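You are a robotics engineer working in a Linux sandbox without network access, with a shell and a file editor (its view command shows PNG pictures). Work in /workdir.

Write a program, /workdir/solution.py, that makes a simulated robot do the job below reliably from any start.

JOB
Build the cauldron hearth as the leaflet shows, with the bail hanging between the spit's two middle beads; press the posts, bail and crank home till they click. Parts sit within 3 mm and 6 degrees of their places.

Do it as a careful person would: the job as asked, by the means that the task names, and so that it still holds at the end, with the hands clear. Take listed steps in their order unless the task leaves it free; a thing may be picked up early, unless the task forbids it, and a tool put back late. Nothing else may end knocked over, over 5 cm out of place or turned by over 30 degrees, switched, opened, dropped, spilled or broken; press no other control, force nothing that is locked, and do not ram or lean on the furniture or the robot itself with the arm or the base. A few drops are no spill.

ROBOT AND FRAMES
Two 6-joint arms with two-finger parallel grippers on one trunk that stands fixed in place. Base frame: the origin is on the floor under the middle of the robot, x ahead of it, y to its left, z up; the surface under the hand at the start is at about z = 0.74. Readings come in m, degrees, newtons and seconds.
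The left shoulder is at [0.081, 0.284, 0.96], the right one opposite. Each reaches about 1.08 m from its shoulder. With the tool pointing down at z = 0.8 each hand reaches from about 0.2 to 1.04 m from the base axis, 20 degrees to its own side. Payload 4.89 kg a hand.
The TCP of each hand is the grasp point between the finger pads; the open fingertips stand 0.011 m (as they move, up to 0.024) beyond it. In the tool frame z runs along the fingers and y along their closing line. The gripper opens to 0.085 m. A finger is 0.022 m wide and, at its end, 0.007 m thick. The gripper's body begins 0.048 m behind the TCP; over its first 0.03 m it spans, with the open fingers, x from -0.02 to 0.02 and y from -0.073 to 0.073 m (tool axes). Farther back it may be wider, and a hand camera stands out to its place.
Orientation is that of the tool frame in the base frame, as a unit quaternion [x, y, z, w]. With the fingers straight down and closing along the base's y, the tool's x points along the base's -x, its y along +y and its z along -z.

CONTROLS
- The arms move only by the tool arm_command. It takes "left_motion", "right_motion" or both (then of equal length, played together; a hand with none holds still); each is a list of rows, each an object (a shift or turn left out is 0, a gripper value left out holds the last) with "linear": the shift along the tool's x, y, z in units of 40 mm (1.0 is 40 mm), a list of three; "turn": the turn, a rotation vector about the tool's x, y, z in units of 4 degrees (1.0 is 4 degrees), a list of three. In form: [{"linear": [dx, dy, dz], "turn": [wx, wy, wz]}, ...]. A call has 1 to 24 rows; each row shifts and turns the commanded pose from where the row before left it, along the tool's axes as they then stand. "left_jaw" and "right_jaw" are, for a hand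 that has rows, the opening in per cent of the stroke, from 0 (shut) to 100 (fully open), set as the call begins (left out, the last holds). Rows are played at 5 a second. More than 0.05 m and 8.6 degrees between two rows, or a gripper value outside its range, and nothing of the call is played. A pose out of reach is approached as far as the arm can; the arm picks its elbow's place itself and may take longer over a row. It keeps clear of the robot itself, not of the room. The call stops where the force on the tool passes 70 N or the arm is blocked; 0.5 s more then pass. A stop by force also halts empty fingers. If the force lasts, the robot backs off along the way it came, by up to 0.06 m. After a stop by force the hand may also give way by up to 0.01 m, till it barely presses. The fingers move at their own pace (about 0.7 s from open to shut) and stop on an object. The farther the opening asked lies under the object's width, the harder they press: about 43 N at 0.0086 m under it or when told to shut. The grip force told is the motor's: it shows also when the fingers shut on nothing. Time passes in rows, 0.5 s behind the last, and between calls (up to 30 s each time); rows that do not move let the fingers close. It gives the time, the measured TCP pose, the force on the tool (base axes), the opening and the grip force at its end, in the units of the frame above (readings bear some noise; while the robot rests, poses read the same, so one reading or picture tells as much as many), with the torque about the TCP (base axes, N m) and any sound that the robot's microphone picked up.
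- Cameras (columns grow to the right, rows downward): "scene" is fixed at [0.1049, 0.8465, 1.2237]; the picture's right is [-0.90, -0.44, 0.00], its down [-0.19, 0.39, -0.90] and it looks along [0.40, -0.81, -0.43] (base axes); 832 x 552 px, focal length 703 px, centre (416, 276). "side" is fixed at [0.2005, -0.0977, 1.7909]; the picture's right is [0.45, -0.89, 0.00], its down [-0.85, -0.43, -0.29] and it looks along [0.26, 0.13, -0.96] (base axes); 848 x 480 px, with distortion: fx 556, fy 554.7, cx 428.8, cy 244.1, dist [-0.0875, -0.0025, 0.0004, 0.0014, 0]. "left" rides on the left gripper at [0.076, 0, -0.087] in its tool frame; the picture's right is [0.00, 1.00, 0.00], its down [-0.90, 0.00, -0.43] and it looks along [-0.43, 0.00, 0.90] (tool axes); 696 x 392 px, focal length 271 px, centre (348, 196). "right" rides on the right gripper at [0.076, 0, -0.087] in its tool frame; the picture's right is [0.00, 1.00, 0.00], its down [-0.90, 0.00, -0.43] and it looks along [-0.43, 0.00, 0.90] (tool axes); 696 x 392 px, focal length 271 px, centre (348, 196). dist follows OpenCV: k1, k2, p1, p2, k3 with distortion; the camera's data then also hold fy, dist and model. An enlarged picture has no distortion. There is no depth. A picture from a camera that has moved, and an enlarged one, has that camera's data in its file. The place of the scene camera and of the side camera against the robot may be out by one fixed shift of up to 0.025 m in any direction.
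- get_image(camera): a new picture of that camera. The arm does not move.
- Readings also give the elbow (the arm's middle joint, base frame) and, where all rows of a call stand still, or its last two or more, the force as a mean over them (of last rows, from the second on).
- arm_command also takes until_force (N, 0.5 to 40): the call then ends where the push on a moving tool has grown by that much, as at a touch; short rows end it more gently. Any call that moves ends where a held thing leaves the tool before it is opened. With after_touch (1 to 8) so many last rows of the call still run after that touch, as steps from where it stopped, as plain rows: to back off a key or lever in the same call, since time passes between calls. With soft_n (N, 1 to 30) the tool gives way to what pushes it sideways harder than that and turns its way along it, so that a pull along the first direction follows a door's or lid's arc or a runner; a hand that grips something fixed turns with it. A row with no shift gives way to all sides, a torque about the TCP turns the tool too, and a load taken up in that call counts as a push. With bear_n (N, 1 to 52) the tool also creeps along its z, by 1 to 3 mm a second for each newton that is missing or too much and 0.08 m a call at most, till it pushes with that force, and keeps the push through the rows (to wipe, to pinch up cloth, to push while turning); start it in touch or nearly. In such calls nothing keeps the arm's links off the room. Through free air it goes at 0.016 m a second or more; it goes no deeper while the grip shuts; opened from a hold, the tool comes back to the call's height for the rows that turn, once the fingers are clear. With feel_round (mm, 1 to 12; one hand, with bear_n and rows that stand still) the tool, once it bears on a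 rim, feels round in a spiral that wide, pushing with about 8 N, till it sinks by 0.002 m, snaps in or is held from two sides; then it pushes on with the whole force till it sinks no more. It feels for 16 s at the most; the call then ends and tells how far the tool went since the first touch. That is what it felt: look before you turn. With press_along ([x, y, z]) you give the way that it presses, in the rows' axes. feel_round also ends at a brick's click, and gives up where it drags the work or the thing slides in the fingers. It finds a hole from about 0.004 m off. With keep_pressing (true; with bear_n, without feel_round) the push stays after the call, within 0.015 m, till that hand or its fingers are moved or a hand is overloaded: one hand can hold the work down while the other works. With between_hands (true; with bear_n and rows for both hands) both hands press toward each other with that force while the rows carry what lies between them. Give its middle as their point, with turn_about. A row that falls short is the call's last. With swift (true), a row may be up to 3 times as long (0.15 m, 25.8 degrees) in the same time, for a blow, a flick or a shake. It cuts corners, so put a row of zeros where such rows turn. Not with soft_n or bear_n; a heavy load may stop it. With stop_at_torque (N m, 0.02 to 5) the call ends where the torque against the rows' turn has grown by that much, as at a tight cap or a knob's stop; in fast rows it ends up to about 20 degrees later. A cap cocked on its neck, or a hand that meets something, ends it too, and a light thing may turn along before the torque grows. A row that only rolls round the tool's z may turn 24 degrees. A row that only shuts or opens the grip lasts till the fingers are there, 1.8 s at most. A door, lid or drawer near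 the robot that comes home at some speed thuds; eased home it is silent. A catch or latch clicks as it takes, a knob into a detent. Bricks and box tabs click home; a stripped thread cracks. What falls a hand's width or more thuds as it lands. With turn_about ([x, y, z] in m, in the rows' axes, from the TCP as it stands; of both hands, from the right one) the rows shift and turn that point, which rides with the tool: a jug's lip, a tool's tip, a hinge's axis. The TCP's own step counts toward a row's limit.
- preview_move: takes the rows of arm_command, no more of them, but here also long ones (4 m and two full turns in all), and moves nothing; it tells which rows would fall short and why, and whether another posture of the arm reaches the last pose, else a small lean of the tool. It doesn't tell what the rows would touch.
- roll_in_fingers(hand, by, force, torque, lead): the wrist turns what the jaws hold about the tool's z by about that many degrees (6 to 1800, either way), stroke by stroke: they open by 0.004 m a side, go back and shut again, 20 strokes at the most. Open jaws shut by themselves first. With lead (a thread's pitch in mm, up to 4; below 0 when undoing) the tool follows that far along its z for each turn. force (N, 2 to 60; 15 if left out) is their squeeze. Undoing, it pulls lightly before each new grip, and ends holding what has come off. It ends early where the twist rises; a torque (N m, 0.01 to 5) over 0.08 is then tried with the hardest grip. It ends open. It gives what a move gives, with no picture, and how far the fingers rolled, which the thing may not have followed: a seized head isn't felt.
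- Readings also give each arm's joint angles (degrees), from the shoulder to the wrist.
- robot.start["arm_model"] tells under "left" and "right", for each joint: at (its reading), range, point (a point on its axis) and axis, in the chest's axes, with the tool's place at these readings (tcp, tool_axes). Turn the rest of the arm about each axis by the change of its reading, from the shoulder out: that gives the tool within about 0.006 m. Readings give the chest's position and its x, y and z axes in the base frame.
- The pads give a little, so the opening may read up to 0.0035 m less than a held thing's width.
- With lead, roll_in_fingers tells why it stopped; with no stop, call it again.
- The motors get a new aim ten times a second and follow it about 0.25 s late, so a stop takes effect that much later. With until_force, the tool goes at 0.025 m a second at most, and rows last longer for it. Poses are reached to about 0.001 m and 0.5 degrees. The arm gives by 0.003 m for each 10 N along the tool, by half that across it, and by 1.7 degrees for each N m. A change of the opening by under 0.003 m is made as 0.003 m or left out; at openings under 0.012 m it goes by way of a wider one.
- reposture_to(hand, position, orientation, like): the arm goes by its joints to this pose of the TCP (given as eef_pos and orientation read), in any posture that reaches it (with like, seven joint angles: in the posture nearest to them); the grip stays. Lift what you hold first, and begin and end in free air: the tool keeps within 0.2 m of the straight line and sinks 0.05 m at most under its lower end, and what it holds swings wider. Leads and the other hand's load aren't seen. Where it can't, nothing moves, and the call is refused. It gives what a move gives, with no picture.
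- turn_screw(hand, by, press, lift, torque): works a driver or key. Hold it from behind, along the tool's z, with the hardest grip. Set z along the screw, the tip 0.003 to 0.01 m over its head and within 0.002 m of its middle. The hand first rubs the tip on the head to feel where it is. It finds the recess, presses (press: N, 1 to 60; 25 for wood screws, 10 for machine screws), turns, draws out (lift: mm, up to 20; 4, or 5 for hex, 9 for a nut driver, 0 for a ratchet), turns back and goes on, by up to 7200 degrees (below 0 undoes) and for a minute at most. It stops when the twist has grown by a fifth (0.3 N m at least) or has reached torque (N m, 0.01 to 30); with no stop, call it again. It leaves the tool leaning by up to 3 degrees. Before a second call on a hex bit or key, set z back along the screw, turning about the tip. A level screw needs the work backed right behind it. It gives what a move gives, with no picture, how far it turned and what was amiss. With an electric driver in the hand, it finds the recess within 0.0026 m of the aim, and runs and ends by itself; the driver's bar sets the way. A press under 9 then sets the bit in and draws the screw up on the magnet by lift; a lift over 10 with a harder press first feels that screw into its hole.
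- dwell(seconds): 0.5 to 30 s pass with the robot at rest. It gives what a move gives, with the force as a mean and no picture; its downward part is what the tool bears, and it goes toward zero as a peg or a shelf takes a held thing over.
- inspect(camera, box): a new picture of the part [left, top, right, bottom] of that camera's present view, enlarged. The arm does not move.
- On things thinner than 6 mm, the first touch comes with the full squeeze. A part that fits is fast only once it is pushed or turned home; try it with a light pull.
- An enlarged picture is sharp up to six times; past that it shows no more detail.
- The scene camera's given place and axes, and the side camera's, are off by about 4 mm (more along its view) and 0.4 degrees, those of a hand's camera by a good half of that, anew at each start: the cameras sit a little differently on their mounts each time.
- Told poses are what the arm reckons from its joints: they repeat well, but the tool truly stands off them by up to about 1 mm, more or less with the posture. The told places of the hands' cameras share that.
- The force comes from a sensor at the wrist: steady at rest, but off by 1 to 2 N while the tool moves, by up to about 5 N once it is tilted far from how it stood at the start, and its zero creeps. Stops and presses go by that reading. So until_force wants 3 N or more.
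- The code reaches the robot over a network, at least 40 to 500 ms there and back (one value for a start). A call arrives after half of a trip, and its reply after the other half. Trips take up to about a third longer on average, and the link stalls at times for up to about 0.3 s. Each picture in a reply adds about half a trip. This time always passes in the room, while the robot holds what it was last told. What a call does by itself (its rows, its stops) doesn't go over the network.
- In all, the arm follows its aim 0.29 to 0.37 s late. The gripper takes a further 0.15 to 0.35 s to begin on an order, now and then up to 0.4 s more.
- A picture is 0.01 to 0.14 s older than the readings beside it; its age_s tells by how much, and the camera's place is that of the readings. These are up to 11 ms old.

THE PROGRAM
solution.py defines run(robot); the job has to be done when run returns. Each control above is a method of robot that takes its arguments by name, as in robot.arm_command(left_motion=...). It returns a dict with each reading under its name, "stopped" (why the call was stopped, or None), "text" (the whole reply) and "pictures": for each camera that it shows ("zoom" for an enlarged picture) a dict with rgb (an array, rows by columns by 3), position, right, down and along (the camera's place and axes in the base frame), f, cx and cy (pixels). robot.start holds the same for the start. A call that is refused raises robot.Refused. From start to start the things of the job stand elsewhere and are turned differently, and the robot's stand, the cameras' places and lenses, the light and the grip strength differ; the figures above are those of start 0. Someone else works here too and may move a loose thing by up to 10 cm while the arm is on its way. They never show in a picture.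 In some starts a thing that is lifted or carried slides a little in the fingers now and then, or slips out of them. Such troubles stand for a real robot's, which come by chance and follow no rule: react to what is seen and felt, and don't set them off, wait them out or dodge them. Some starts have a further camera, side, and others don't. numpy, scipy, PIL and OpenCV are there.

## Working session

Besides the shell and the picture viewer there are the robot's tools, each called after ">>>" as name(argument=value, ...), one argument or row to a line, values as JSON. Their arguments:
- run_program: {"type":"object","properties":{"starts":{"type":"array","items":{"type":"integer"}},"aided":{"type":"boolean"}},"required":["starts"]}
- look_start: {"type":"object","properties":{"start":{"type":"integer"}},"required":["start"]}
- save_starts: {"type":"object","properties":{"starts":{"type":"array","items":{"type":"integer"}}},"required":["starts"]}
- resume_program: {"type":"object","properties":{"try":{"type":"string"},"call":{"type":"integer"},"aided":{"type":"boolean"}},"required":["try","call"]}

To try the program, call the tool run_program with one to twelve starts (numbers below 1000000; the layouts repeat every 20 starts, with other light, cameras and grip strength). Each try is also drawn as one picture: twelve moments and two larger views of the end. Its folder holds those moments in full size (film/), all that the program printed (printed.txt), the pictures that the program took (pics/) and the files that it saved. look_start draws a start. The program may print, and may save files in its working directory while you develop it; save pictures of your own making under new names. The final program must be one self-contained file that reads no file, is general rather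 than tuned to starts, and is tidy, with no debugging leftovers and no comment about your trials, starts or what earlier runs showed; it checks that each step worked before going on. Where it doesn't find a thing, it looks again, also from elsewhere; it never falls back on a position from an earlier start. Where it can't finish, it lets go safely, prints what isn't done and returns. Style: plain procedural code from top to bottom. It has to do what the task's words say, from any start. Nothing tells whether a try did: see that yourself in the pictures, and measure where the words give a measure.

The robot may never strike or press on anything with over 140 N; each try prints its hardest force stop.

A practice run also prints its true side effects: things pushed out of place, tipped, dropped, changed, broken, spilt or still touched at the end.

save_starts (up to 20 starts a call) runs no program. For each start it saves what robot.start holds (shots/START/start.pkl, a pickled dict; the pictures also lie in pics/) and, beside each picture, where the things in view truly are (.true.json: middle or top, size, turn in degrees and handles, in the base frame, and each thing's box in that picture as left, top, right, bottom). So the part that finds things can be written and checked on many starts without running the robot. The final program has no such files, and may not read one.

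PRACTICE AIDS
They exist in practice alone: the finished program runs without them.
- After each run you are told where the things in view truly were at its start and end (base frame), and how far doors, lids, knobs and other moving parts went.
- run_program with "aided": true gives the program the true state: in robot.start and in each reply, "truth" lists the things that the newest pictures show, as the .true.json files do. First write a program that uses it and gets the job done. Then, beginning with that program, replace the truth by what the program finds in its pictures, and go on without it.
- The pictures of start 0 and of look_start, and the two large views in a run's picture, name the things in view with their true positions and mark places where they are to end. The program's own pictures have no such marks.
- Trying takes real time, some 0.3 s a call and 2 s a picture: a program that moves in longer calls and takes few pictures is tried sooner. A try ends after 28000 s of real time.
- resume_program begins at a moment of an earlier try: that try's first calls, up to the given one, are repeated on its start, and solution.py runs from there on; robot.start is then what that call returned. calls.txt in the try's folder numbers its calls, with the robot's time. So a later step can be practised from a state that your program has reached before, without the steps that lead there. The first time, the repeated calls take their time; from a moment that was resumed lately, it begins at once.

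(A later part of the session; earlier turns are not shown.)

>>> run_program(
  starts=[144,145,166,187,208,229,250,271,295,316,337,362],
)

```text
start 144: the program ran to its end; ended at 1559 s after 777 calls; force stops 0; side effects: none; picture: runs/040_start144/film.png
truly, at the start (base frame, m): hearth base middle [0.53, -0.107, 0.757], turned -90.0 degrees; fire light middle [0.577, 0.239, 0.762], turned -49.0 degrees; hearth stone middle [0.551, 0.153, 0.753], turned -166.0 degrees; hearth stone middle [0.418, 0.188, 0.753], turned -93.0 degrees; hearth stone middle [0.67, 0.258, 0.752], turned -66.0 degrees; hearth stone middle [0.35, 0.065, 0.753], turned -50.0 degrees; hearth stone middle [0.372, 0.143, 0.753], turned -153.0 degrees; small pumpkin middle [0.35, 0.239, 0.758], turned 124.0 degrees; small pumpkin middle [0.328, 0.148, 0.755], turned -179.0 degrees; toy broom middle [0.605, 0.118, 0.792], turned -90.0 degrees; headstone middle [0.605, 0.183, 0.771], turned -90.0 degrees; lugged cauldron middle [0.5, -0.282, 0.769], turned 0.0 degrees; potion plug middle [0.415, -0.254, 0.77], turned 95.0 degrees; beaded spit middle [0.395, -0.119, 0.762], turned 180.0 degrees; big spit gear middle [0.349, -0.413, 0.751], turned 24.0 degrees; little spit gear middle [0.661, -0.409, 0.751], turned 0.0 degrees
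truly, at the end (base frame, m): hearth base middle [0.529, -0.106, 0.757], turned -89.0 degrees; fire light middle [0.529, -0.106, 0.773], turned -29.0 degrees; hearth stone middle [0.564, -0.106, 0.769], turned -171.0 degrees; hearth stone middle [0.5, -0.127, 0.769], turned -33.0 degrees; hearth stone middle [0.54, -0.141, 0.769], turned 169.0 degrees; hearth stone middle [0.539, -0.072, 0.769], turned 27.0 degrees; hearth stone middle [0.499, -0.085, 0.769], turned -135.0 degrees; small pumpkin middle [0.484, -0.182, 0.774], turned 83.0 degrees; small pumpkin middle [0.482, -0.03, 0.774], turned 169.0 degrees; toy broom middle [0.574, -0.03, 0.808], turned -109.0 degrees; headstone middle [0.577, -0.178, 0.777], turned -90.0 degrees; lugged cauldron middle [0.528, -0.105, 0.828], turned 1.0 degrees; potion plug middle [0.529, -0.105, 0.84], turned 90.0 degrees; beaded spit middle [0.529, -0.117, 0.894], turned 2.0 degrees; big spit gear middle [0.53, -0.186, 0.893], turned -179.0 degrees; little spit gear middle [0.53, -0.197, 0.893], turned -179.0 degrees
Trying again, as the stone is not where it was.
The hearth is built.

start 145: the program ran to its end; ended at 1605 s after 796 calls; force stops 0; side effects: none; picture: runs/040_start145/film.png
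truly, at the start (base frame, m): hearth base middle [0.533, -0.092, 0.757], turned -91.0 degrees; fire light middle [0.364, 0.143, 0.762], turned -66.0 degrees; hearth stone middle [0.365, 0.237, 0.753], turned 146.0 degrees; hearth stone middle [0.359, 0.062, 0.753], turned 43.0 degrees; hearth stone middle [0.435, 0.264, 0.753], turned 147.0 degrees; hearth stone middle [0.556, 0.079, 0.753], turned -67.0 degrees; hearth stone middle [0.459, 0.312, 0.747], turned -55.0 degrees; small pumpkin middle [0.697, 0.172, 0.758], turned 119.0 degrees; small pumpkin middle [0.498, 0.057, 0.758], turned 97.0 degrees; toy broom middle [0.613, 0.131, 0.792], turned -91.0 degrees; headstone middle [0.614, 0.196, 0.771], turned -91.0 degrees; lugged cauldron middle [0.499, -0.266, 0.769], turned -1.0 degrees; potion plug middle [0.557, -0.393, 0.77], turned 27.0 degrees; beaded spit middle [0.398, -0.101, 0.762], turned 179.0 degrees; big spit gear middle [0.477, -0.41, 0.751], turned -124.0 degrees; little spit gear middle [0.343, -0.163, 0.751], turned -134.0 degrees
truly, at the end (base frame, m): hearth base middle [0.538, -0.085, 0.757], turned -93.0 degrees; fire light middle [0.539, -0.085, 0.773], turned -15.0 degrees; hearth stone middle [0.51, -0.063, 0.769], turned 178.0 degrees; hearth stone middle [0.551, -0.052, 0.769], turned -27.0 degrees; hearth stone middle [0.508, -0.105, 0.769], turned -164.0 degrees; hearth stone middle [0.574, -0.087, 0.769], turned -80.0 degrees; hearth stone middle [0.547, -0.12, 0.769], turned -180.0 degrees; small pumpkin middle [0.488, -0.159, 0.774], turned 144.0 degrees; small pumpkin middle [0.496, -0.008, 0.774], turned 90.0 degrees; toy broom middle [0.588, -0.012, 0.808], turned -102.0 degrees; headstone middle [0.582, -0.16, 0.777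], turned -93.0 degrees; lugged cauldron middle [0.538, -0.086, 0.828], turned -3.0 degrees; potion plug middle [0.538, -0.086, 0.84], turned 28.0 degrees; beaded spit middle [0.538, -0.097, 0.894], turned 176.0 degrees; big spit gear middle [0.535, -0.166, 0.893], turned -2.0 degrees; little spit gear middle [0.534, -0.176, 0.893], turned -3.0 degrees
The hearth is built.

start 166: the program ran to its end; ended at 1573 s after 802 calls; force stops 0; side effects: none; picture: runs/040_start166/film.png
truly, at the start (base frame, m): hearth base middle [0.58, 0.093, 0.757], turned -90.0 degrees; fire light middle [0.531, 0.299, 0.762], turned -14.0 degrees; hearth stone middle [0.565, 0.416, 0.753], turned -117.0 degrees; hearth stone middle [0.404, 0.29, 0.753], turned -167.0 degrees; hearth stone middle [0.423, 0.34, 0.753], turned -141.0 degrees; hearth stone middle [0.477, 0.242, 0.753], turned -164.0 degrees; hearth stone middle [0.755, 0.384, 0.753], turned -162.0 degrees; small pumpkin middle [0.704, 0.336, 0.758], turned 29.0 degrees; small pumpkin middle [0.457, 0.458, 0.757], turned 9.0 degrees; toy broom middle [0.655, 0.318, 0.792], turned -90.0 degrees; headstone middle [0.655, 0.383, 0.771], turned -90.0 degrees; lugged cauldron middle [0.524, -0.075, 0.769], turned 73.0 degrees; potion plug middle [0.432, -0.235, 0.77], turned -41.0 degrees; beaded spit middle [0.445, 0.081, 0.762], turned 180.0 degrees; big spit gear middle [0.383, 0.083, 0.749], turned 78.0 degrees; little spit gear middle [0.699, -0.237, 0.751], turned -127.0 degrees
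truly, at the end (base frame, m): hearth base middle [0.583, 0.095, 0.757], turned -92.0 degrees; fire light middle [0.583, 0.095, 0.773], turned 8.0 degrees; hearth stone middle [0.553, 0.074, 0.769], turned -75.0 degrees; hearth stone middle [0.595, 0.128, 0.769], turned -110.0 degrees; hearth stone middle [0.555, 0.116, 0.769], turned 122.0 degrees; hearth stone middle [0.619, 0.094, 0.769], turned -157.0 degrees; hearth stone middle [0.593, 0.06, 0.769], turned 62.0 degrees; small pumpkin middle [0.539, 0.171, 0.774], turned 7.0 degrees; small pumpkin middle [0.535, 0.02, 0.774], turned -69.0 degrees; toy broom middle [0.632, 0.169, 0.808], turned -75.0 degrees; headstone middle [0.629, 0.021, 0.777], turned -92.0 degrees; lugged cauldron middle [0.583, 0.094, 0.828], turned 178.0 degrees; potion plug middle [0.583, 0.094, 0.84], turned 91.0 degrees; beaded spit middle [0.583, 0.083, 0.894], turned 172.0 degrees; big spit gear middle [0.581, 0.014, 0.893], turned 178.0 degrees; little spit gear middle [0.58, 0.004, 0.893], turned -2.0 degrees
The hearth is built.

start 187: the program ran to its end; ended at 2097 s after 992 calls; force stops 0; side effects: none; picture: runs/040_start187/film.png
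truly, at the start (base frame, m): hearth base middle [0.431, -0.063, 0.757], turned -89.0 degrees; fire light middle [0.242, 0.301, 0.76], turned 91.0 degrees; hearth stone middle [0.467, 0.21, 0.753], turned -153.0 degrees; hearth stone middle [0.337, 0.237, 0.753], turned 86.0 degrees; hearth stone middle [0.269, 0.118, 0.753], turned -170.0 degrees; hearth stone middle [0.461, 0.111, 0.753], turned 159.0 degrees; hearth stone middle [0.282, 0.047, 0.753], turned -146.0 degrees; small pumpkin middle [0.547, 0.274, 0.758], turned 39.0 degrees; small pumpkin middle [0.388, 0.266, 0.758], turned -91.0 degrees; toy broom middle [0.501, 0.164, 0.792], turned -89.0 degrees; headstone middle [0.499, 0.229, 0.771], turned -89.0 degrees; lugged cauldron middle [0.384, -0.227, 0.769], turned 143.0 degrees; potion plug middle [0.248, -0.148, 0.77], turned -74.0 degrees; beaded spit middle [0.297, -0.078, 0.762], turned -179.0 degrees; big spit gear middle [0.294, -0.382, 0.751], turned -144.0 degrees; little spit gear middle [0.362, -0.418, 0.751], turned -95.0 degrees
truly, at the end (base frame, m): hearth base middle [0.433, -0.063, 0.757], turned -89.0 degrees; fire light middle [0.432, -0.064, 0.773], turned 31.0 degrees; hearth stone middle [0.404, -0.085, 0.769], turned 71.0 degrees; hearth stone middle [0.445, -0.097, 0.769], turned 80.0 degrees; hearth stone middle [0.403, -0.043, 0.769], turned -100.0 degrees; hearth stone middle [0.443, -0.028, 0.769], turned 32.0 degrees; hearth stone middle [0.469, -0.062, 0.769], turned -79.0 degrees; small pumpkin middle [0.388, -0.14, 0.774], turned -8.0 degrees; small pumpkin middle [0.385, 0.011, 0.774], turned -127.0 degrees; toy broom middle [0.477, 0.014, 0.808], turned -81.0 degrees; headstone middle [0.483, -0.134, 0.777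], turned -88.0 degrees; lugged cauldron middle [0.3, 0.197, 0.775], turned -179.0 degrees; potion plug middle [0.302, 0.228, 0.766], turned 130.0 degrees; beaded spit middle [0.294, 0.269, 0.752], turned -48.0 degrees; big spit gear middle [0.294, -0.383, 0.751], turned -144.0 degrees; little spit gear middle [0.363, -0.418, 0.751], turned -95.0 degrees
Trying again, as the stone is not where it was.
Trying again, as the full cauldron is not where it was.
Trying again, as not to be seen: full cauldron.
Trying again, as not to be seen: full cauldron.
Trying again, as not to be seen: full cauldron.
Trying again, as not to be seen: full cauldron.
Stopped, as not to be seen: full cauldron. Not done: spit with the cauldron, big gear, little gear, crank.

start 208: the program ran to its end; ended at 1553 s after 800 calls; force stops 0; side effects: none; picture: runs/040_start208/film.png
truly, at the start (base frame, m): hearth base middle [0.531, -0.03, 0.757], turned -87.0 degrees; fire light middle [0.634, 0.308, 0.762], turned 18.0 degrees; hearth stone middle [0.385, 0.206, 0.753], turned 108.0 degrees; hearth stone middle [0.328, 0.132, 0.752], turned -80.0 degrees; hearth stone middle [0.432, 0.221, 0.753], turned 152.0 degrees; hearth stone middle [0.51, 0.208, 0.753], turned -32.0 degrees; hearth stone middle [0.455, 0.093, 0.753], turned -172.0 degrees; small pumpkin middle [0.385, 0.359, 0.752], turned 77.0 degrees; small pumpkin middle [0.667, 0.233, 0.758], turned 123.0 degrees; toy broom middle [0.594, 0.199, 0.792], turned -87.0 degrees; headstone middle [0.59, 0.264, 0.771], turned -87.0 degrees; lugged cauldron middle [0.493, -0.196, 0.769], turned -16.0 degrees; potion plug middle [0.45, -0.38, 0.77], turned -171.0 degrees; beaded spit middle [0.397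, -0.049, 0.762], turned -177.0 degrees; big spit gear middle [0.356, -0.291, 0.751], turned 172.0 degrees; little spit gear middle [0.409, -0.18, 0.751], turned -115.0 degrees
truly, at the end (base frame, m): hearth base middle [0.53, -0.024, 0.757], turned -87.0 degrees; fire light middle [0.531, -0.024, 0.773], turned 20.0 degrees; hearth stone middle [0.544, -0.057, 0.769], turned 10.0 degrees; hearth stone middle [0.5, -0.004, 0.769], turned 71.0 degrees; hearth stone middle [0.503, -0.046, 0.769], turned -146.0 degrees; hearth stone middle [0.54, 0.012, 0.769], turned -142.0 degrees; hearth stone middle [0.567, -0.022, 0.769], turned -130.0 degrees; small pumpkin middle [0.488, -0.101, 0.774], turned 31.0 degrees; small pumpkin middle [0.48, 0.05, 0.774], turned 18.0 degrees; toy broom middle [0.573, 0.054, 0.808], turned -89.0 degrees; headstone middle [0.582, -0.093, 0.777], turned -87.0 degrees; lugged cauldron middle [0.53, -0.022, 0.828], turned 3.0 degrees; potion plug middle [0.53, -0.023, 0.84], turned -88.0 degrees; beaded spit middle [0.531, -0.035, 0.894], turned 176.0 degrees; big spit gear middle [0.535, -0.104, 0.893], turned 3.0 degrees; little spit gear middle [0.535, -0.114, 0.893], turned 4.0 degrees
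The hearth is built.

start 229: the program ran to its end; ended at 1651 s after 882 calls; force stops 0; side effects: none; picture: runs/040_start229/film.png
truly, at the start (base frame, m): hearth base middle [0.48, 0.043, 0.757], turned -90.0 degrees; fire light middle [0.577, 0.412, 0.76], turned 44.0 degrees; hearth stone middle [0.292, 0.162, 0.753], turned 50.0 degrees; hearth stone middle [0.497, 0.349, 0.753], turned -143.0 degrees; hearth stone middle [0.319, 0.24, 0.753], turned 137.0 degrees; hearth stone middle [0.512, 0.4, 0.753], turned -106.0 degrees; hearth stone middle [0.456, 0.407, 0.752], turned -94.0 degrees; small pumpkin middle [0.38, 0.417, 0.752], turned 104.0 degrees; small pumpkin middle [0.455, 0.176, 0.758], turned 144.0 degrees; toy broom middle [0.555, 0.268, 0.792], turned -90.0 degrees; headstone middle [0.555, 0.333, 0.771], turned -90.0 degrees; lugged cauldron middle [0.369, -0.131, 0.769], turned -162.0 degrees; potion plug middle [0.402, -0.287, 0.77], turned -74.0 degrees; beaded spit middle [0.345, 0.031, 0.762], turned 180.0 degrees; big spit gear middle [0.28, -0.164, 0.749], turned -21.0 degrees; little spit gear middle [0.51, -0.289, 0.751], turned -21.0 degrees
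truly, at the end (base frame, m): hearth base middle [0.48, 0.052, 0.757], turned -89.0 degrees; fire light middle [0.479, 0.052, 0.773], turned 46.0 degrees; hearth stone middle [0.516, 0.053, 0.769], turned 54.0 degrees; hearth stone middle [0.45, 0.073, 0.769], turned -133.0 degrees; hearth stone middle [0.49, 0.087, 0.769], turned 27.0 degrees; hearth stone middle [0.451, 0.03, 0.769], turned 122.0 degrees; hearth stone middle [0.491, 0.018, 0.769], turned 159.0 degrees; small pumpkin middle [0.436, -0.025, 0.774], turned 25.0 degrees; small pumpkin middle [0.432, 0.127, 0.774], turned 150.0 degrees; toy broom middle [0.524, 0.129, 0.808], turned -112.0 degrees; headstone middle [0.529, -0.019, 0.777], turned -89.0 degrees; lugged cauldron middle [0.479, 0.053, 0.828], turned -179.0 degrees; potion plug middle [0.48, 0.053, 0.84], turned -30.0 degrees; beaded spit middle [0.48, 0.041, 0.894], turned 175.0 degrees; big spit gear middle [0.481, -0.028, 0.893], turned 1.0 degrees; little spit gear middle [0.481, -0.038, 0.893], turned -179.0 degrees
The hearth is built.

start 250: the program ran to its end; ended at 1547 s after 785 calls; force stops 0; side effects: none; picture: runs/040_start250/film.png
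truly, at the start (base frame, m): hearth base middle [0.557, -0.034, 0.757], turned -85.0 degrees; fire light middle [0.402, 0.097, 0.762], turned -23.0 degrees; hearth stone middle [0.46, 0.241, 0.753], turned -79.0 degrees; hearth stone middle [0.556, 0.135, 0.753], turned -126.0 degrees; hearth stone middle [0.377, 0.27, 0.753], turned 168.0 degrees; hearth stone middle [0.659, 0.305, 0.753], turned -162.0 degrees; hearth stone middle [0.4, 0.204, 0.753], turned 118.0 degrees; small pumpkin middle [0.69, 0.224, 0.758], turned -99.0 degrees; small pumpkin middle [0.537, 0.332, 0.756], turned 62.0 degrees; toy broom middle [0.613, 0.197, 0.792], turned -85.0 degrees; headstone middle [0.607, 0.261, 0.771], turned -85.0 degrees; lugged cauldron middle [0.533, -0.196, 0.769], turned -156.0 degrees; potion plug middle [0.709, -0.303, 0.77], turned -173.0 degrees; beaded spit middle [0.424, -0.057, 0.762], turned -175.0 degrees; big spit gear middle [0.515, -0.278, 0.751], turned 22.0 degrees; little spit gear middle [0.596, -0.271, 0.751], turned -32.0 degrees
truly, at the end (base frame, m): hearth base middle [0.557, -0.029, 0.757], turned -85.0 degrees; fire light middle [0.557, -0.028, 0.773], turned 32.0 degrees; hearth stone middle [0.566, 0.006, 0.769], turned -29.0 degrees; hearth stone middle [0.593, -0.026, 0.769], turned -130.0 degrees; hearth stone middle [0.53, -0.052, 0.769], turned 47.0 degrees; hearth stone middle [0.571, -0.062, 0.769], turned 132.0 degrees; hearth stone middle [0.526, -0.01, 0.769], turned 44.0 degrees; small pumpkin middle [0.505, 0.043, 0.774], turned -62.0 degrees; small pumpkin middle [0.517, -0.108, 0.774], turned 6.0 degrees; toy broom middle [0.597, 0.051, 0.808], turned -106.0 degrees; headstone middle [0.611, -0.097, 0.777],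 turned -85.0 degrees; lugged cauldron middle [0.557, -0.028, 0.828], turned 4.0 degrees; potion plug middle [0.557, -0.028, 0.84], turned 36.0 degrees; beaded spit middle [0.558, -0.04, 0.894], turned 6.0 degrees; big spit gear middle [0.564, -0.109, 0.893], turned 5.0 degrees; little spit gear middle [0.564, -0.119, 0.893], turned 5.0 degrees
The hearth is built.

start 271: the program ran to its end; ended at 1788 s after 862 calls; force stops 0; side effects: none; picture: runs/040_start271/film.png
truly, at the start (base frame, m): hearth base middle [0.617, -0.018, 0.757], turned -87.0 degrees; fire light middle [0.403, 0.265, 0.76], turned 84.0 degrees; hearth stone middle [0.592, 0.326, 0.753], turned -78.0 degrees; hearth stone middle [0.634, 0.301, 0.753], turned -178.0 degrees; hearth stone middle [0.536, 0.209, 0.753], turned 138.0 degrees; hearth stone middle [0.443, 0.339, 0.752], turned 52.0 degrees; hearth stone middle [0.703, 0.35, 0.752], turned -26.0 degrees; small pumpkin middle [0.726, 0.255, 0.758], turned -176.0 degrees; small pumpkin middle [0.537, 0.299, 0.758], turned 43.0 degrees; toy broom middle [0.681, 0.211, 0.792], turned -87.0 degrees; headstone middle [0.677, 0.276, 0.771], turned -87.0 degrees; lugged cauldron middle [0.596, -0.194, 0.769], turned 3.0 degrees; potion plug middle [0.664, -0.287, 0.77], turned 86.0 degrees; beaded spit middle [0.483, -0.036, 0.762], turned -177.0 degrees; big spit gear middle [0.54, -0.371, 0.751], turned -119.0 degrees; little spit gear middle [0.571, -0.311, 0.751], turned 153.0 degrees
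truly, at the end (base frame, m): hearth base middle [0.621, -0.016, 0.757], turned -88.0 degrees; fire light middle [0.621, -0.016, 0.773], turned 113.0 degrees; hearth stone middle [0.591, 0.004, 0.769], turned -46.0 degrees; hearth stone middle [0.631, 0.018, 0.769], turned 99.0 degrees; hearth stone middle [0.657, -0.015, 0.769], turned 140.0 degrees; hearth stone middle [0.633, -0.05, 0.769], turned -87.0 degrees; hearth stone middle [0.593, -0.039, 0.769], turned -45.0 degrees; small pumpkin middle [0.578, -0.094, 0.774], turned 157.0 degrees; small pumpkin middle [0.572, 0.058, 0.774], turned 27.0 degrees; toy broom middle [0.664, 0.061, 0.808], turned -108.0 degrees; headstone middle [0.671, -0.087, 0.777], turned -88.0 degrees; lugged cauldron middle [0.621, -0.016, 0.828], turned 2.0 degrees; potion plug middle [0.621, -0.016, 0.84], turned 94.0 degrees; beaded spit middle [0.621, -0.027, 0.894], turned 175.0 degrees; big spit gear middle [0.623, -0.096, 0.893], turned 2.0 degrees; little spit gear middle [0.624, -0.107, 0.893], turned 1.0 degrees
Trying again, as the stone is not where it was.
The hearth is built.

start 295: the program ran to its end; ended at 2509 s after 1216 calls; force stops 0; side effects: none; picture: runs/040_start295/film.png
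truly, at the start (base frame, m): hearth base middle [0.52, -0.014, 0.757], turned -88.0 degrees; fire light middle [0.394, 0.175, 0.762], turned 118.0 degrees; hearth stone middle [0.626, 0.258, 0.753], turned -178.0 degrees; hearth stone middle [0.524, 0.177, 0.753], turned -131.0 degrees; hearth stone middle [0.494, 0.342, 0.753], turned 91.0 degrees; hearth stone middle [0.511, 0.121, 0.753], turned 134.0 degrees; hearth stone middle [0.384, 0.115, 0.753], turned 133.0 degrees; small pumpkin middle [0.354, 0.318, 0.758], turned 122.0 degrees; small pumpkin middle [0.538, 0.226, 0.758], turned 160.0 degrees; toy broom middle [0.587, 0.214, 0.792], turned -88.0 degrees; headstone middle [0.585, 0.278, 0.771], turned -88.0 degrees; lugged cauldron middle [0.466, -0.188, 0.769], turned 120.0 degrees; potion plug middle [0.342, -0.116, 0.77], turned -95.0 degrees; beaded spit middle [0.386, -0.031, 0.762], turned -178.0 degrees; big spit gear middle [0.41, -0.309, 0.751], turned -94.0 degrees; little spit gear middle [0.387, -0.188, 0.751], turned -101.0 degrees
truly, at the end (base frame, m): hearth base middle [0.522, -0.013, 0.757], turned -88.0 degrees; fire light middle [0.522, -0.013, 0.773], turned 167.0 degrees; hearth stone middle [0.494, -0.035, 0.769], turned -127.0 degrees; hearth stone middle [0.533, 0.021, 0.769], turned 107.0 degrees; hearth stone middle [0.535, -0.047, 0.769], turned -40.0 degrees; hearth stone middle [0.558, -0.012, 0.769], turned 80.0 degrees; hearth stone middle [0.493, 0.007, 0.769], turned -173.0 degrees; small pumpkin middle [0.479, -0.091, 0.774], turned 64.0 degrees; small pumpkin middle [0.474, 0.061, 0.774], turned 150.0 degrees; toy broom middle [0.566, 0.064, 0.808], turned -111.0 degrees; headstone middle [0.573, -0.084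, 0.777], turned -88.0 degrees; lugged cauldron middle [0.522, -0.013, 0.828], turned 2.0 degrees; potion plug middle [0.523, -0.013, 0.84], turned 94.0 degrees; beaded spit middle [0.523, -0.025, 0.894], turned 176.0 degrees; big spit gear middle [0.525, -0.094, 0.893], turned 2.0 degrees; little spit gear middle [0.525, -0.104, 0.893], turned -178.0 degrees
Trying again, as the stone is not to be made out in the fingers.
Trying again, as the stone is not where it was.
Trying again, as not to be seen: stone.
Trying again, as the stone is not where it was.
Trying again, as the stone cannot be gripped.
Trying again, as the right hand was stopped: stopped in row 24 (right hand): the held thing left the tool; the commanded pose is now the measured one.
Trying again, as the right hand was stopped: stopped in row 6 (right hand): the held thing left the tool; the commanded pose is now the measured one.
The hearth is built.

start 316: the program ran to its end; ended at 2050 s after 994 calls; force stops 0; side effects: none; picture: runs/040_start316/film.png
truly, at the start (base frame, m): hearth base middle [0.43, 0.143, 0.757], turned -90.0 degrees; fire light middle [0.339, 0.494, 0.762], turned 65.0 degrees; hearth stone middle [0.304, 0.373, 0.753], turned 26.0 degrees; hearth stone middle [0.554, 0.412, 0.753], turned 68.0 degrees; hearth stone middle [0.248, 0.249, 0.753], turned -111.0 degrees; hearth stone middle [0.46, 0.469, 0.753], turned -113.0 degrees; hearth stone middle [0.243, 0.365, 0.753], turned -108.0 degrees; small pumpkin middle [0.43, 0.333, 0.758], turned 55.0 degrees; small pumpkin middle [0.357, 0.32, 0.758], turned 116.0 degrees; toy broom middle [0.505, 0.368, 0.792], turned -90.0 degrees; headstone middle [0.505, 0.433, 0.771], turned -90.0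 degrees; lugged cauldron middle [0.354, -0.018, 0.769], turned 72.0 degrees; potion plug middle [0.399, -0.2, 0.77], turned -8.0 degrees; beaded spit middle [0.295, 0.131, 0.762], turned 180.0 degrees; big spit gear middle [0.527, 0.099, 0.751], turned -95.0 degrees; little spit gear middle [0.348, -0.101, 0.751], turned 171.0 degrees
truly, at the end (base frame, m): hearth base middle [0.43, 0.147, 0.757], turned -90.0 degrees; fire light middle [0.43, 0.147, 0.773], turned -33.0 degrees; hearth stone middle [0.44, 0.182, 0.769], turned -32.0 degrees; hearth stone middle [0.401, 0.126, 0.769], turned -52.0 degrees; hearth stone middle [0.466, 0.148, 0.769], turned 178.0 degrees; hearth stone middle [0.441, 0.114, 0.769], turned -167.0 degrees; hearth stone middle [0.401, 0.169, 0.769], turned -149.0 degrees; small pumpkin middle [0.385, 0.071, 0.774], turned 36.0 degrees; small pumpkin middle [0.383, 0.223, 0.774], turned 98.0 degrees; toy broom middle [0.475, 0.223, 0.808], turned -87.0 degrees; headstone middle [0.478, 0.076, 0.777], turned -89.0 degrees; lugged cauldron middle [0.429, 0.147, 0.828], turned 0.0 degrees; potion plug middle [0.429, 0.148, 0.84], turned -29.0 degrees; beaded spit middle [0.429, 0.136, 0.894], turned -180.0 degrees; big spit gear middle [0.43, 0.067, 0.893], turned 0.0 degrees; little spit gear middle [0.43, 0.057, 0.893], turned -1.0 degrees
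Trying again, as the right hand was stopped: stopped in row 4 (right hand): the held thing left the tool; the commanded pose is now the measured one.
Trying again, as the right hand was stopped: stopped in row 20 (right hand): the held thing left the tool; the commanded pose is now the measured one.
The hearth is built.

start 337: the program ran to its end; ended at 1386 s after 781 calls; force stops 0; side effects: none; picture: runs/040_start337/film.png
truly, at the start (base frame, m): hearth base middle [0.588, 0.087, 0.757], turned -89.0 degrees; fire light middle [0.459, 0.331, 0.762], turned 88.0 degrees; hearth stone middle [0.409, 0.387, 0.753], turned -6.0 degrees; hearth stone middle [0.555, 0.463, 0.747], turned 132.0 degrees; hearth stone middle [0.386, 0.466, 0.747], turned 121.0 degrees; hearth stone middle [0.401, 0.22, 0.753], turned 50.0 degrees; hearth stone middle [0.56, 0.224, 0.753], turned -138.0 degrees; small pumpkin middle [0.506, 0.354, 0.758], turned 167.0 degrees; small pumpkin middle [0.559, 0.402, 0.758], turned 62.0 degrees; toy broom middle [0.659, 0.314, 0.792], turned -89.0 degrees; headstone middle [0.658, 0.379, 0.771], turned -89.0 degrees; lugged cauldron middle [0.561, -0.088, 0.769], turned 1.0 degrees; potion plug middle [0.566, -0.283, 0.768], turned -58.0 degrees; beaded spit middle [0.453, 0.073, 0.762], turned -179.0 degrees; big spit gear middle [0.488, -0.215, 0.751], turned -39.0 degrees; little spit gear middle [0.484, -0.067, 0.751], turned -114.0 degrees
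truly, at the end (base frame, m): hearth base middle [0.588, 0.088, 0.757], turned -88.0 degrees; fire light middle [0.589, 0.088, 0.773], turned 107.0 degrees; hearth stone middle [0.559, 0.108, 0.769], turned -109.0 degrees; hearth stone middle [0.56, 0.066, 0.769], turned 95.0 degrees; hearth stone middle [0.6, 0.054, 0.769], turned -24.0 degrees; hearth stone middle [0.598, 0.123, 0.769], turned 125.0 degrees; hearth stone middle [0.624, 0.089, 0.769], turned -174.0 degrees; small pumpkin middle [0.54, 0.162, 0.774], turned 151.0 degrees; small pumpkin middle [0.544, 0.011, 0.774], turned 27.0 degrees; toy broom middle [0.632, 0.165, 0.808], turned -111.0 degrees; headstone middle [0.638, 0.017, 0.777], turned -88.0 degrees; lugged cauldron middle [0.588, 0.088, 0.828], turned 1.0 degrees; potion plug middle [0.588, 0.088, 0.84], turned -28.0 degrees; beaded spit middle [0.588, 0.077, 0.894], turned -179.0 degrees; big spit gear middle [0.59, 0.007, 0.893], turned -180.0 degrees; little spit gear middle [0.59, -0.003, 0.893], turned 1.0 degrees
The hearth is built.

start 362: the program ran to its end; ended at 1633 s after 803 calls; force stops 0; side effects: none; picture: runs/040_start362/film.png
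truly, at the start (base frame, m): hearth base middle [0.608, 0.067, 0.757], turned -93.0 degrees; fire light middle [0.552, 0.231, 0.762], turned -93.0 degrees; hearth stone middle [0.616, 0.218, 0.753], turned 76.0 degrees; hearth stone middle [0.443, 0.463, 0.747], turned 88.0 degrees; hearth stone middle [0.426, 0.314, 0.751], turned -66.0 degrees; hearth stone middle [0.749, 0.356, 0.753], turned 160.0 degrees; hearth stone middle [0.796, 0.334, 0.753], turned -116.0 degrees; small pumpkin middle [0.571, 0.338, 0.758], turned 23.0 degrees; small pumpkin middle [0.382, 0.266, 0.752], turned 125.0 degrees; toy broom middle [0.695, 0.288, 0.792], turned -93.0 degrees; headstone middle [0.698, 0.353, 0.771], turned -93.0 degrees; lugged cauldron middle [0.569, -0.106, 0.769], turned -3.0 degrees; potion plug middle [0.706, -0.26, 0.77], turned 132.0 degrees; beaded spit middle [0.473, 0.063, 0.762], turned 177.0 degrees; big spit gear middle [0.402, -0.034, 0.749], turned 66.0 degrees; little spit gear middle [0.509, 0.072, 0.751], turned 47.0 degrees
truly, at the end (base frame, m): hearth base middle [0.608, 0.074, 0.757], turned -93.0 degrees; fire light middle [0.608, 0.073, 0.773], turned -62.0 degrees; hearth stone middle [0.644, 0.071, 0.769], turned 42.0 degrees; hearth stone middle [0.617, 0.039, 0.769], turned -67.0 degrees; hearth stone middle [0.579, 0.096, 0.769], turned -94.0 degrees; hearth stone middle [0.62, 0.107, 0.769], turned -155.0 degrees; hearth stone middle [0.578, 0.053, 0.769], turned -141.0 degrees; small pumpkin middle [0.565, 0.151, 0.774], turned 6.0 degrees; small pumpkin middle [0.558, -0.001, 0.774], turned 104.0 degrees; toy broom middle [0.657, 0.147, 0.808], turned -79.0 degrees; headstone middle [0.652, -0.001, 0.777], turned -92.0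 degrees; lugged cauldron middle [0.608, 0.074, 0.828], turned -3.0 degrees; potion plug middle [0.608, 0.074, 0.84], turned 144.0 degrees; beaded spit middle [0.607, 0.062, 0.894], turned 2.0 degrees; big spit gear middle [0.604, -0.007, 0.893], turned 178.0 degrees; little spit gear middle [0.604, -0.017, 0.893], turned -3.0 degrees
Trying again, as the crank has slipped out.
The hearth is built.
```

```bash
cd /workdir; cmp solution.py dev/old/final_040.py && echo same; wc -l solution.py; ls runs | grep ^040; cat runs/040_start187/printed.txt | head -40; ls runs/040_start187
```

```text
same
2230 solution.py
040_start144
040_start145
040_start166
040_start187
040_start208
040_start229
040_start250
040_start271
040_start295
040_start316
040_start337
040_start362
Trying again, as the stone is not where it was.
Trying again, as the full cauldron is not where it was.
Trying again, as not to be seen: full cauldron.
Trying again, as not to be seen: full cauldron.
Trying again, as not to be seen: full cauldron.
Trying again, as not to be seen: full cauldron.
Stopped, as not to be seen: full cauldron. Not done: spit with the cauldron, big gear, little gear, crank.
calls.txt
film
film.png
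pics
printed.txt
solution.py
```

View /workdir/runs/040_start187/film.png

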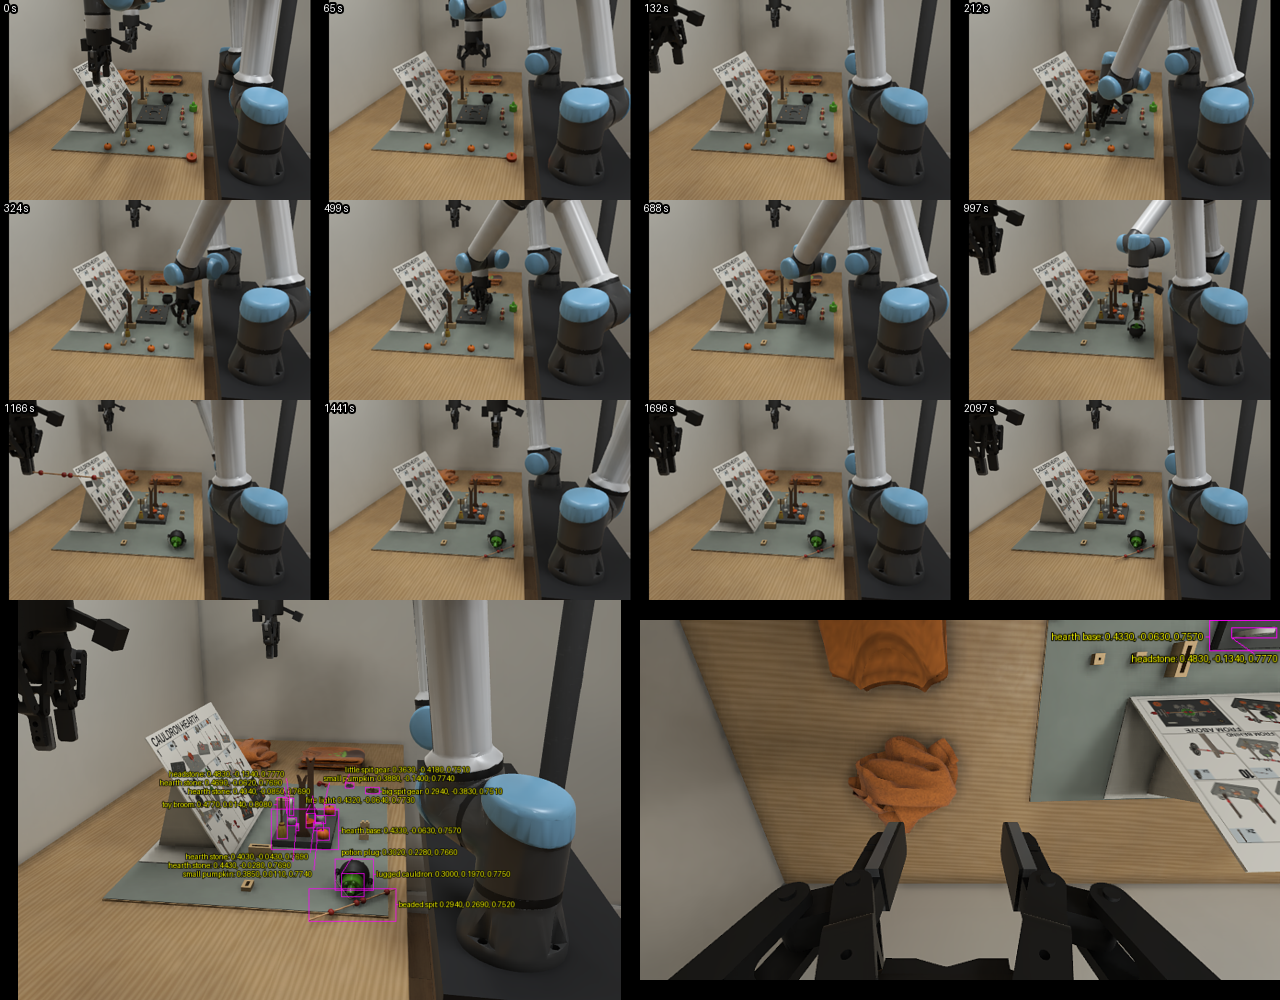

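View /workdir/runs/040_start337/film.png

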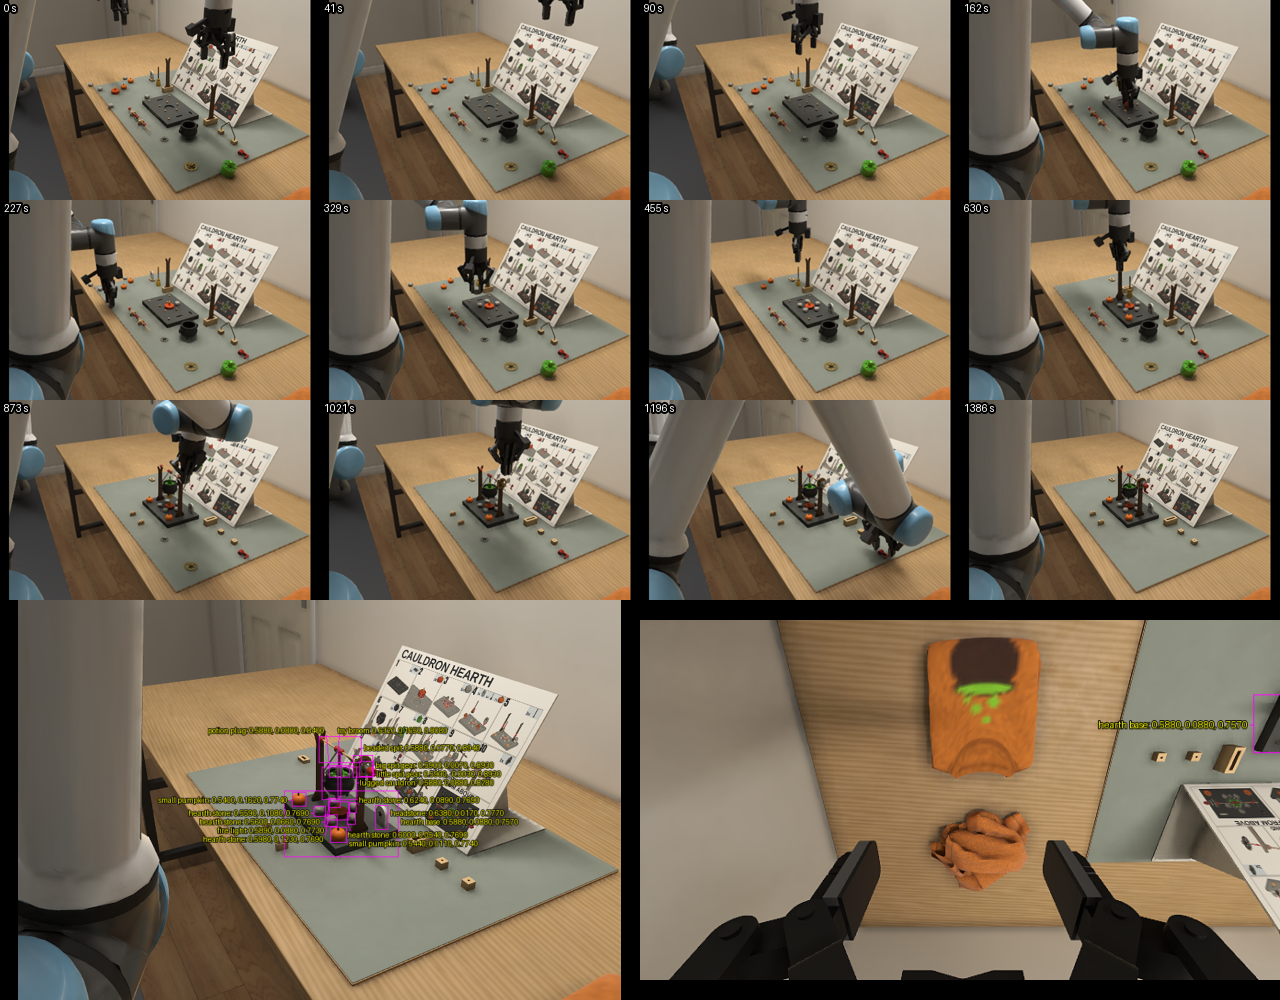

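```bash
cd /workdir; ls runs/040_start337/film; ls runs/040_start337/pics | tail -12; tail -25 runs/040_start337/calls.txt | cut -c1-220; for s in 144 145 166 208 229 250 271 295 316 337 362; do echo "== $s"; cat runs/040_start$s/printed.txt; done
```

```text
00_0s.png
01_41s.png
02_90s.png
03_162s.png
04_227s.png
05_329s.png
06_455s.png
07_630s.png
08_873s.png
09_1021s.png
10_1196s.png
11_1386s.png
822_zoom.json
822_zoom.png
824_zoom.json
824_zoom.png
826_zoom.json
826_zoom.png
828_zoom.json
828_zoom.png
830_zoom.json
830_zoom.png
832_zoom.json
832_zoom.png
757 1350.7 s inspect
758 1353.3 s arm_command
759 1353.3 s inspect
760 1355.5 s arm_command
761 1355.5 s inspect
762 1357.6 s arm_command
763 1357.7 s inspect
764 1361.0 s arm_command
765 1363.1 s arm_command
766 1363.2 s inspect
767 1365.3 s arm_command
768 1365.3 s inspect
769 1367.5 s arm_command
770 1367.5 s inspect
771 1370.0 s arm_command
772 1370.1 s inspect
773 1372.2 s arm_command
774 1372.3 s inspect
775 1374.4 s arm_command
776 1374.5 s inspect
777 1377.8 s arm_command
778 1382.6 s arm_command
779 1383.9 s arm_command
780 1384.7 s arm_command
781 1386.0 s arm_command
== 144
Trying again, as the stone is not where it was.
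The hearth is built.
== 145
The hearth is built.
== 166
The hearth is built.
== 208
The hearth is built.
== 229
The hearth is built.
== 250
The hearth is built.
== 271
Trying again, as the stone is not where it was.
The hearth is built.
== 295
Trying again, as the stone is not to be made out in the fingers.
Trying again, as the stone is not where it was.
Trying again, as not to be seen: stone.
Trying again, as the stone is not where it was.
Trying again, as the stone cannot be gripped.
Trying again, as the right hand was stopped: stopped in row 24 (right hand): the held thing left the tool; the commanded pose is now the measured one.
Trying again, as the right hand was stopped: stopped in row 6 (right hand): the held thing left the tool; the commanded pose is now the measured one.
The hearth is built.
== 316
Trying again, as the right hand was stopped: stopped in row 4 (right hand): the held thing left the tool; the commanded pose is now the measured one.
Trying again, as the right hand was stopped: stopped in row 20 (right hand): the held thing left the tool; the commanded pose is now the measured one.
The hearth is built.
== 337
The hearth is built.
== 362
Trying again, as the crank has slipped out.
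The hearth is built.
```

```bash
cd /workdir; awk '{print}' runs/040_start187/calls.txt | cut -c1-200 | awk 'NR>1' | grep -n "" | sed -n '1,5p'; wc -l runs/040_start187/calls.txt; cat dev/m2.py; cat dev/sc.py; grep -n "^def " solution.py | tail -70
```

```text
1:2 2.3 s inspect
2:3 7.2 s arm_command
3:4 10.9 s arm_command
4:5 13.2 s arm_command
5:6 13.3 s inspect
992 runs/040_start187/calls.txt
import sys,glob,cv2,numpy as np
d='/workdir/runs/'+sys.argv[1]; cols=int(sys.argv[2])
calls=[l.split() for l in open(d+'/calls.txt')]
ins=[(int(c[0]),float(c[1])) for c in calls if c[3]=='inspect']
fs=sorted(glob.glob(d+'/pics/*_zoom.png'),key=lambda f:int(f.split('/')[-1].split('_')[0]))
n=min(len(ins),len(fs))
if len(ins)!=len(fs): print('mismatch',len(ins),len(fs))
m={c:(t,f) for (c,t),f in zip(ins[::-1],fs[::-1])}
ims=[]
for a in sys.argv[3:]:
    t,f=m[int(a)]
    im=cv2.resize(cv2.imread(f),(480,290),interpolation=cv2.INTER_AREA)
    im=(255*(im/255.)**0.8).astype(np.uint8)
    cv2.putText(im,f'{a} {t:.0f}s',(5,20),0,0.6,(255,0,0),2); ims.append(im)
while len(ims)%cols: ims.append(np.zeros_like(ims[0]))
cv2.imwrite('/tmp/a.png',np.vstack([np.hstack(ims[i:i+cols]) for i in range(0,len(ims),cols)]))
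import sys,re
for r in sys.argv[1:]:
    c=[l.split() for l in open(f'/workdir/runs/{r}/calls.txt')]
    s=''.join(x[3][0] for x in c)
    out=[]
    for m in re.finditer(r'(ai){6}a?(ai){6}',s):
        k=m.start(); prev=[i+1 for i in range(k) if s[i]=='i'][-4:]
        out.append(f'scan@{k+1} prev{prev}')
    print(r,len(c),*out,sep='\n  ')
1244:def way_out(T):
1249:def tilt_cost(rise):
1255:def best_of(hand, options, boxes, around, spare=6):
1275:def loosened(width):
1279:def best_goal(hand, goals, grip, width, around, spare=6):
1285:def plan_grip(thing, goals, hands, leeway=1.2):
1317:def lost():
1321:def screen(views, *excepted):
1329:def scan(hand, offset):
1340:def correct(views):
1345:def finger_view(hand):
1359:def square_on(name, T, views):
1369:def find_base(views):
1374:def furnish(views):
1387:def calibrate(hand, views, finger):
1403:def calibrate_scene():
1421:def find_lost(views, toppled):
1432:def survey():
1456:def still_sits(thing, views):
1467:def look_round():
1497:def step_aside(hand):
1508:def two_views(hand, thing):
1514:def free_places(thing, up, rise=6 * MM):
1530:def ready(thing):
1535:def plan_for(thing, goals, hands):
1559:def approach(thing, plan):
1568:def reach_in(hand, T, width, pinch):
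1587:def grip(thing, plan):
1605:def take(thing, goals, hands):
1632:def carry(hand, poses):
1637:def slipped(hand):
1641:def check_load(hand):
1647:def choose(hand, poses):
1655:def let_go(hand, host, pose, away):
1662:def put_down(hand, places):
1674:def set_aside(hand):
1687:def compare(views, thing, slack, hosts, changes=()):
1724:def measure(hand, hosts, points):
1757:def round_about(T):
1761:def line_up(hand, hosts, goal, lead):
1777:def misplacement(hand, thing, hosts, changes=()):
1787:def short_of(hand, T, out):
1791:def press_down(hand, thing, newtons):
1803:def work_in(hand, T, depth, degrees):
1818:def insert(hand, host, goal, depth, click):
1836:def nearest_loose(name, point):
1843:def fit_in(name, host, goal, depth, click=False):
1872:def named(name):
1876:def stand():
1881:def crossing(spit, cauldron):
1889:def way_off(hand):
1907:def threading(hand, grip, pose):
1921:def make_room(cauldron, grips):
1934:def hook(hand, cauldron):
1965:def lay_in_forks(hand):
1972:def hang(spit, cauldron):
2000:def push_along(hand, thing, distance, click):
2034:def start_on(hand, thing, goal, click):
2054:def grip_hub(hand, thing):
2071:def push_from_behind(hand, thing, short, click):
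2086:def look_down(hand):
2097:def on_spit(pose):
2103:def slide_on(name, seat, click=False):
2142:def get_clear(hand, keep):
2163:def attempt(step, *details):
2179:def leaflet():
2193:def undone(steps, parts):
2198:def look_over():
2204:def build(steps, parts):
2216:def run(robot):
```

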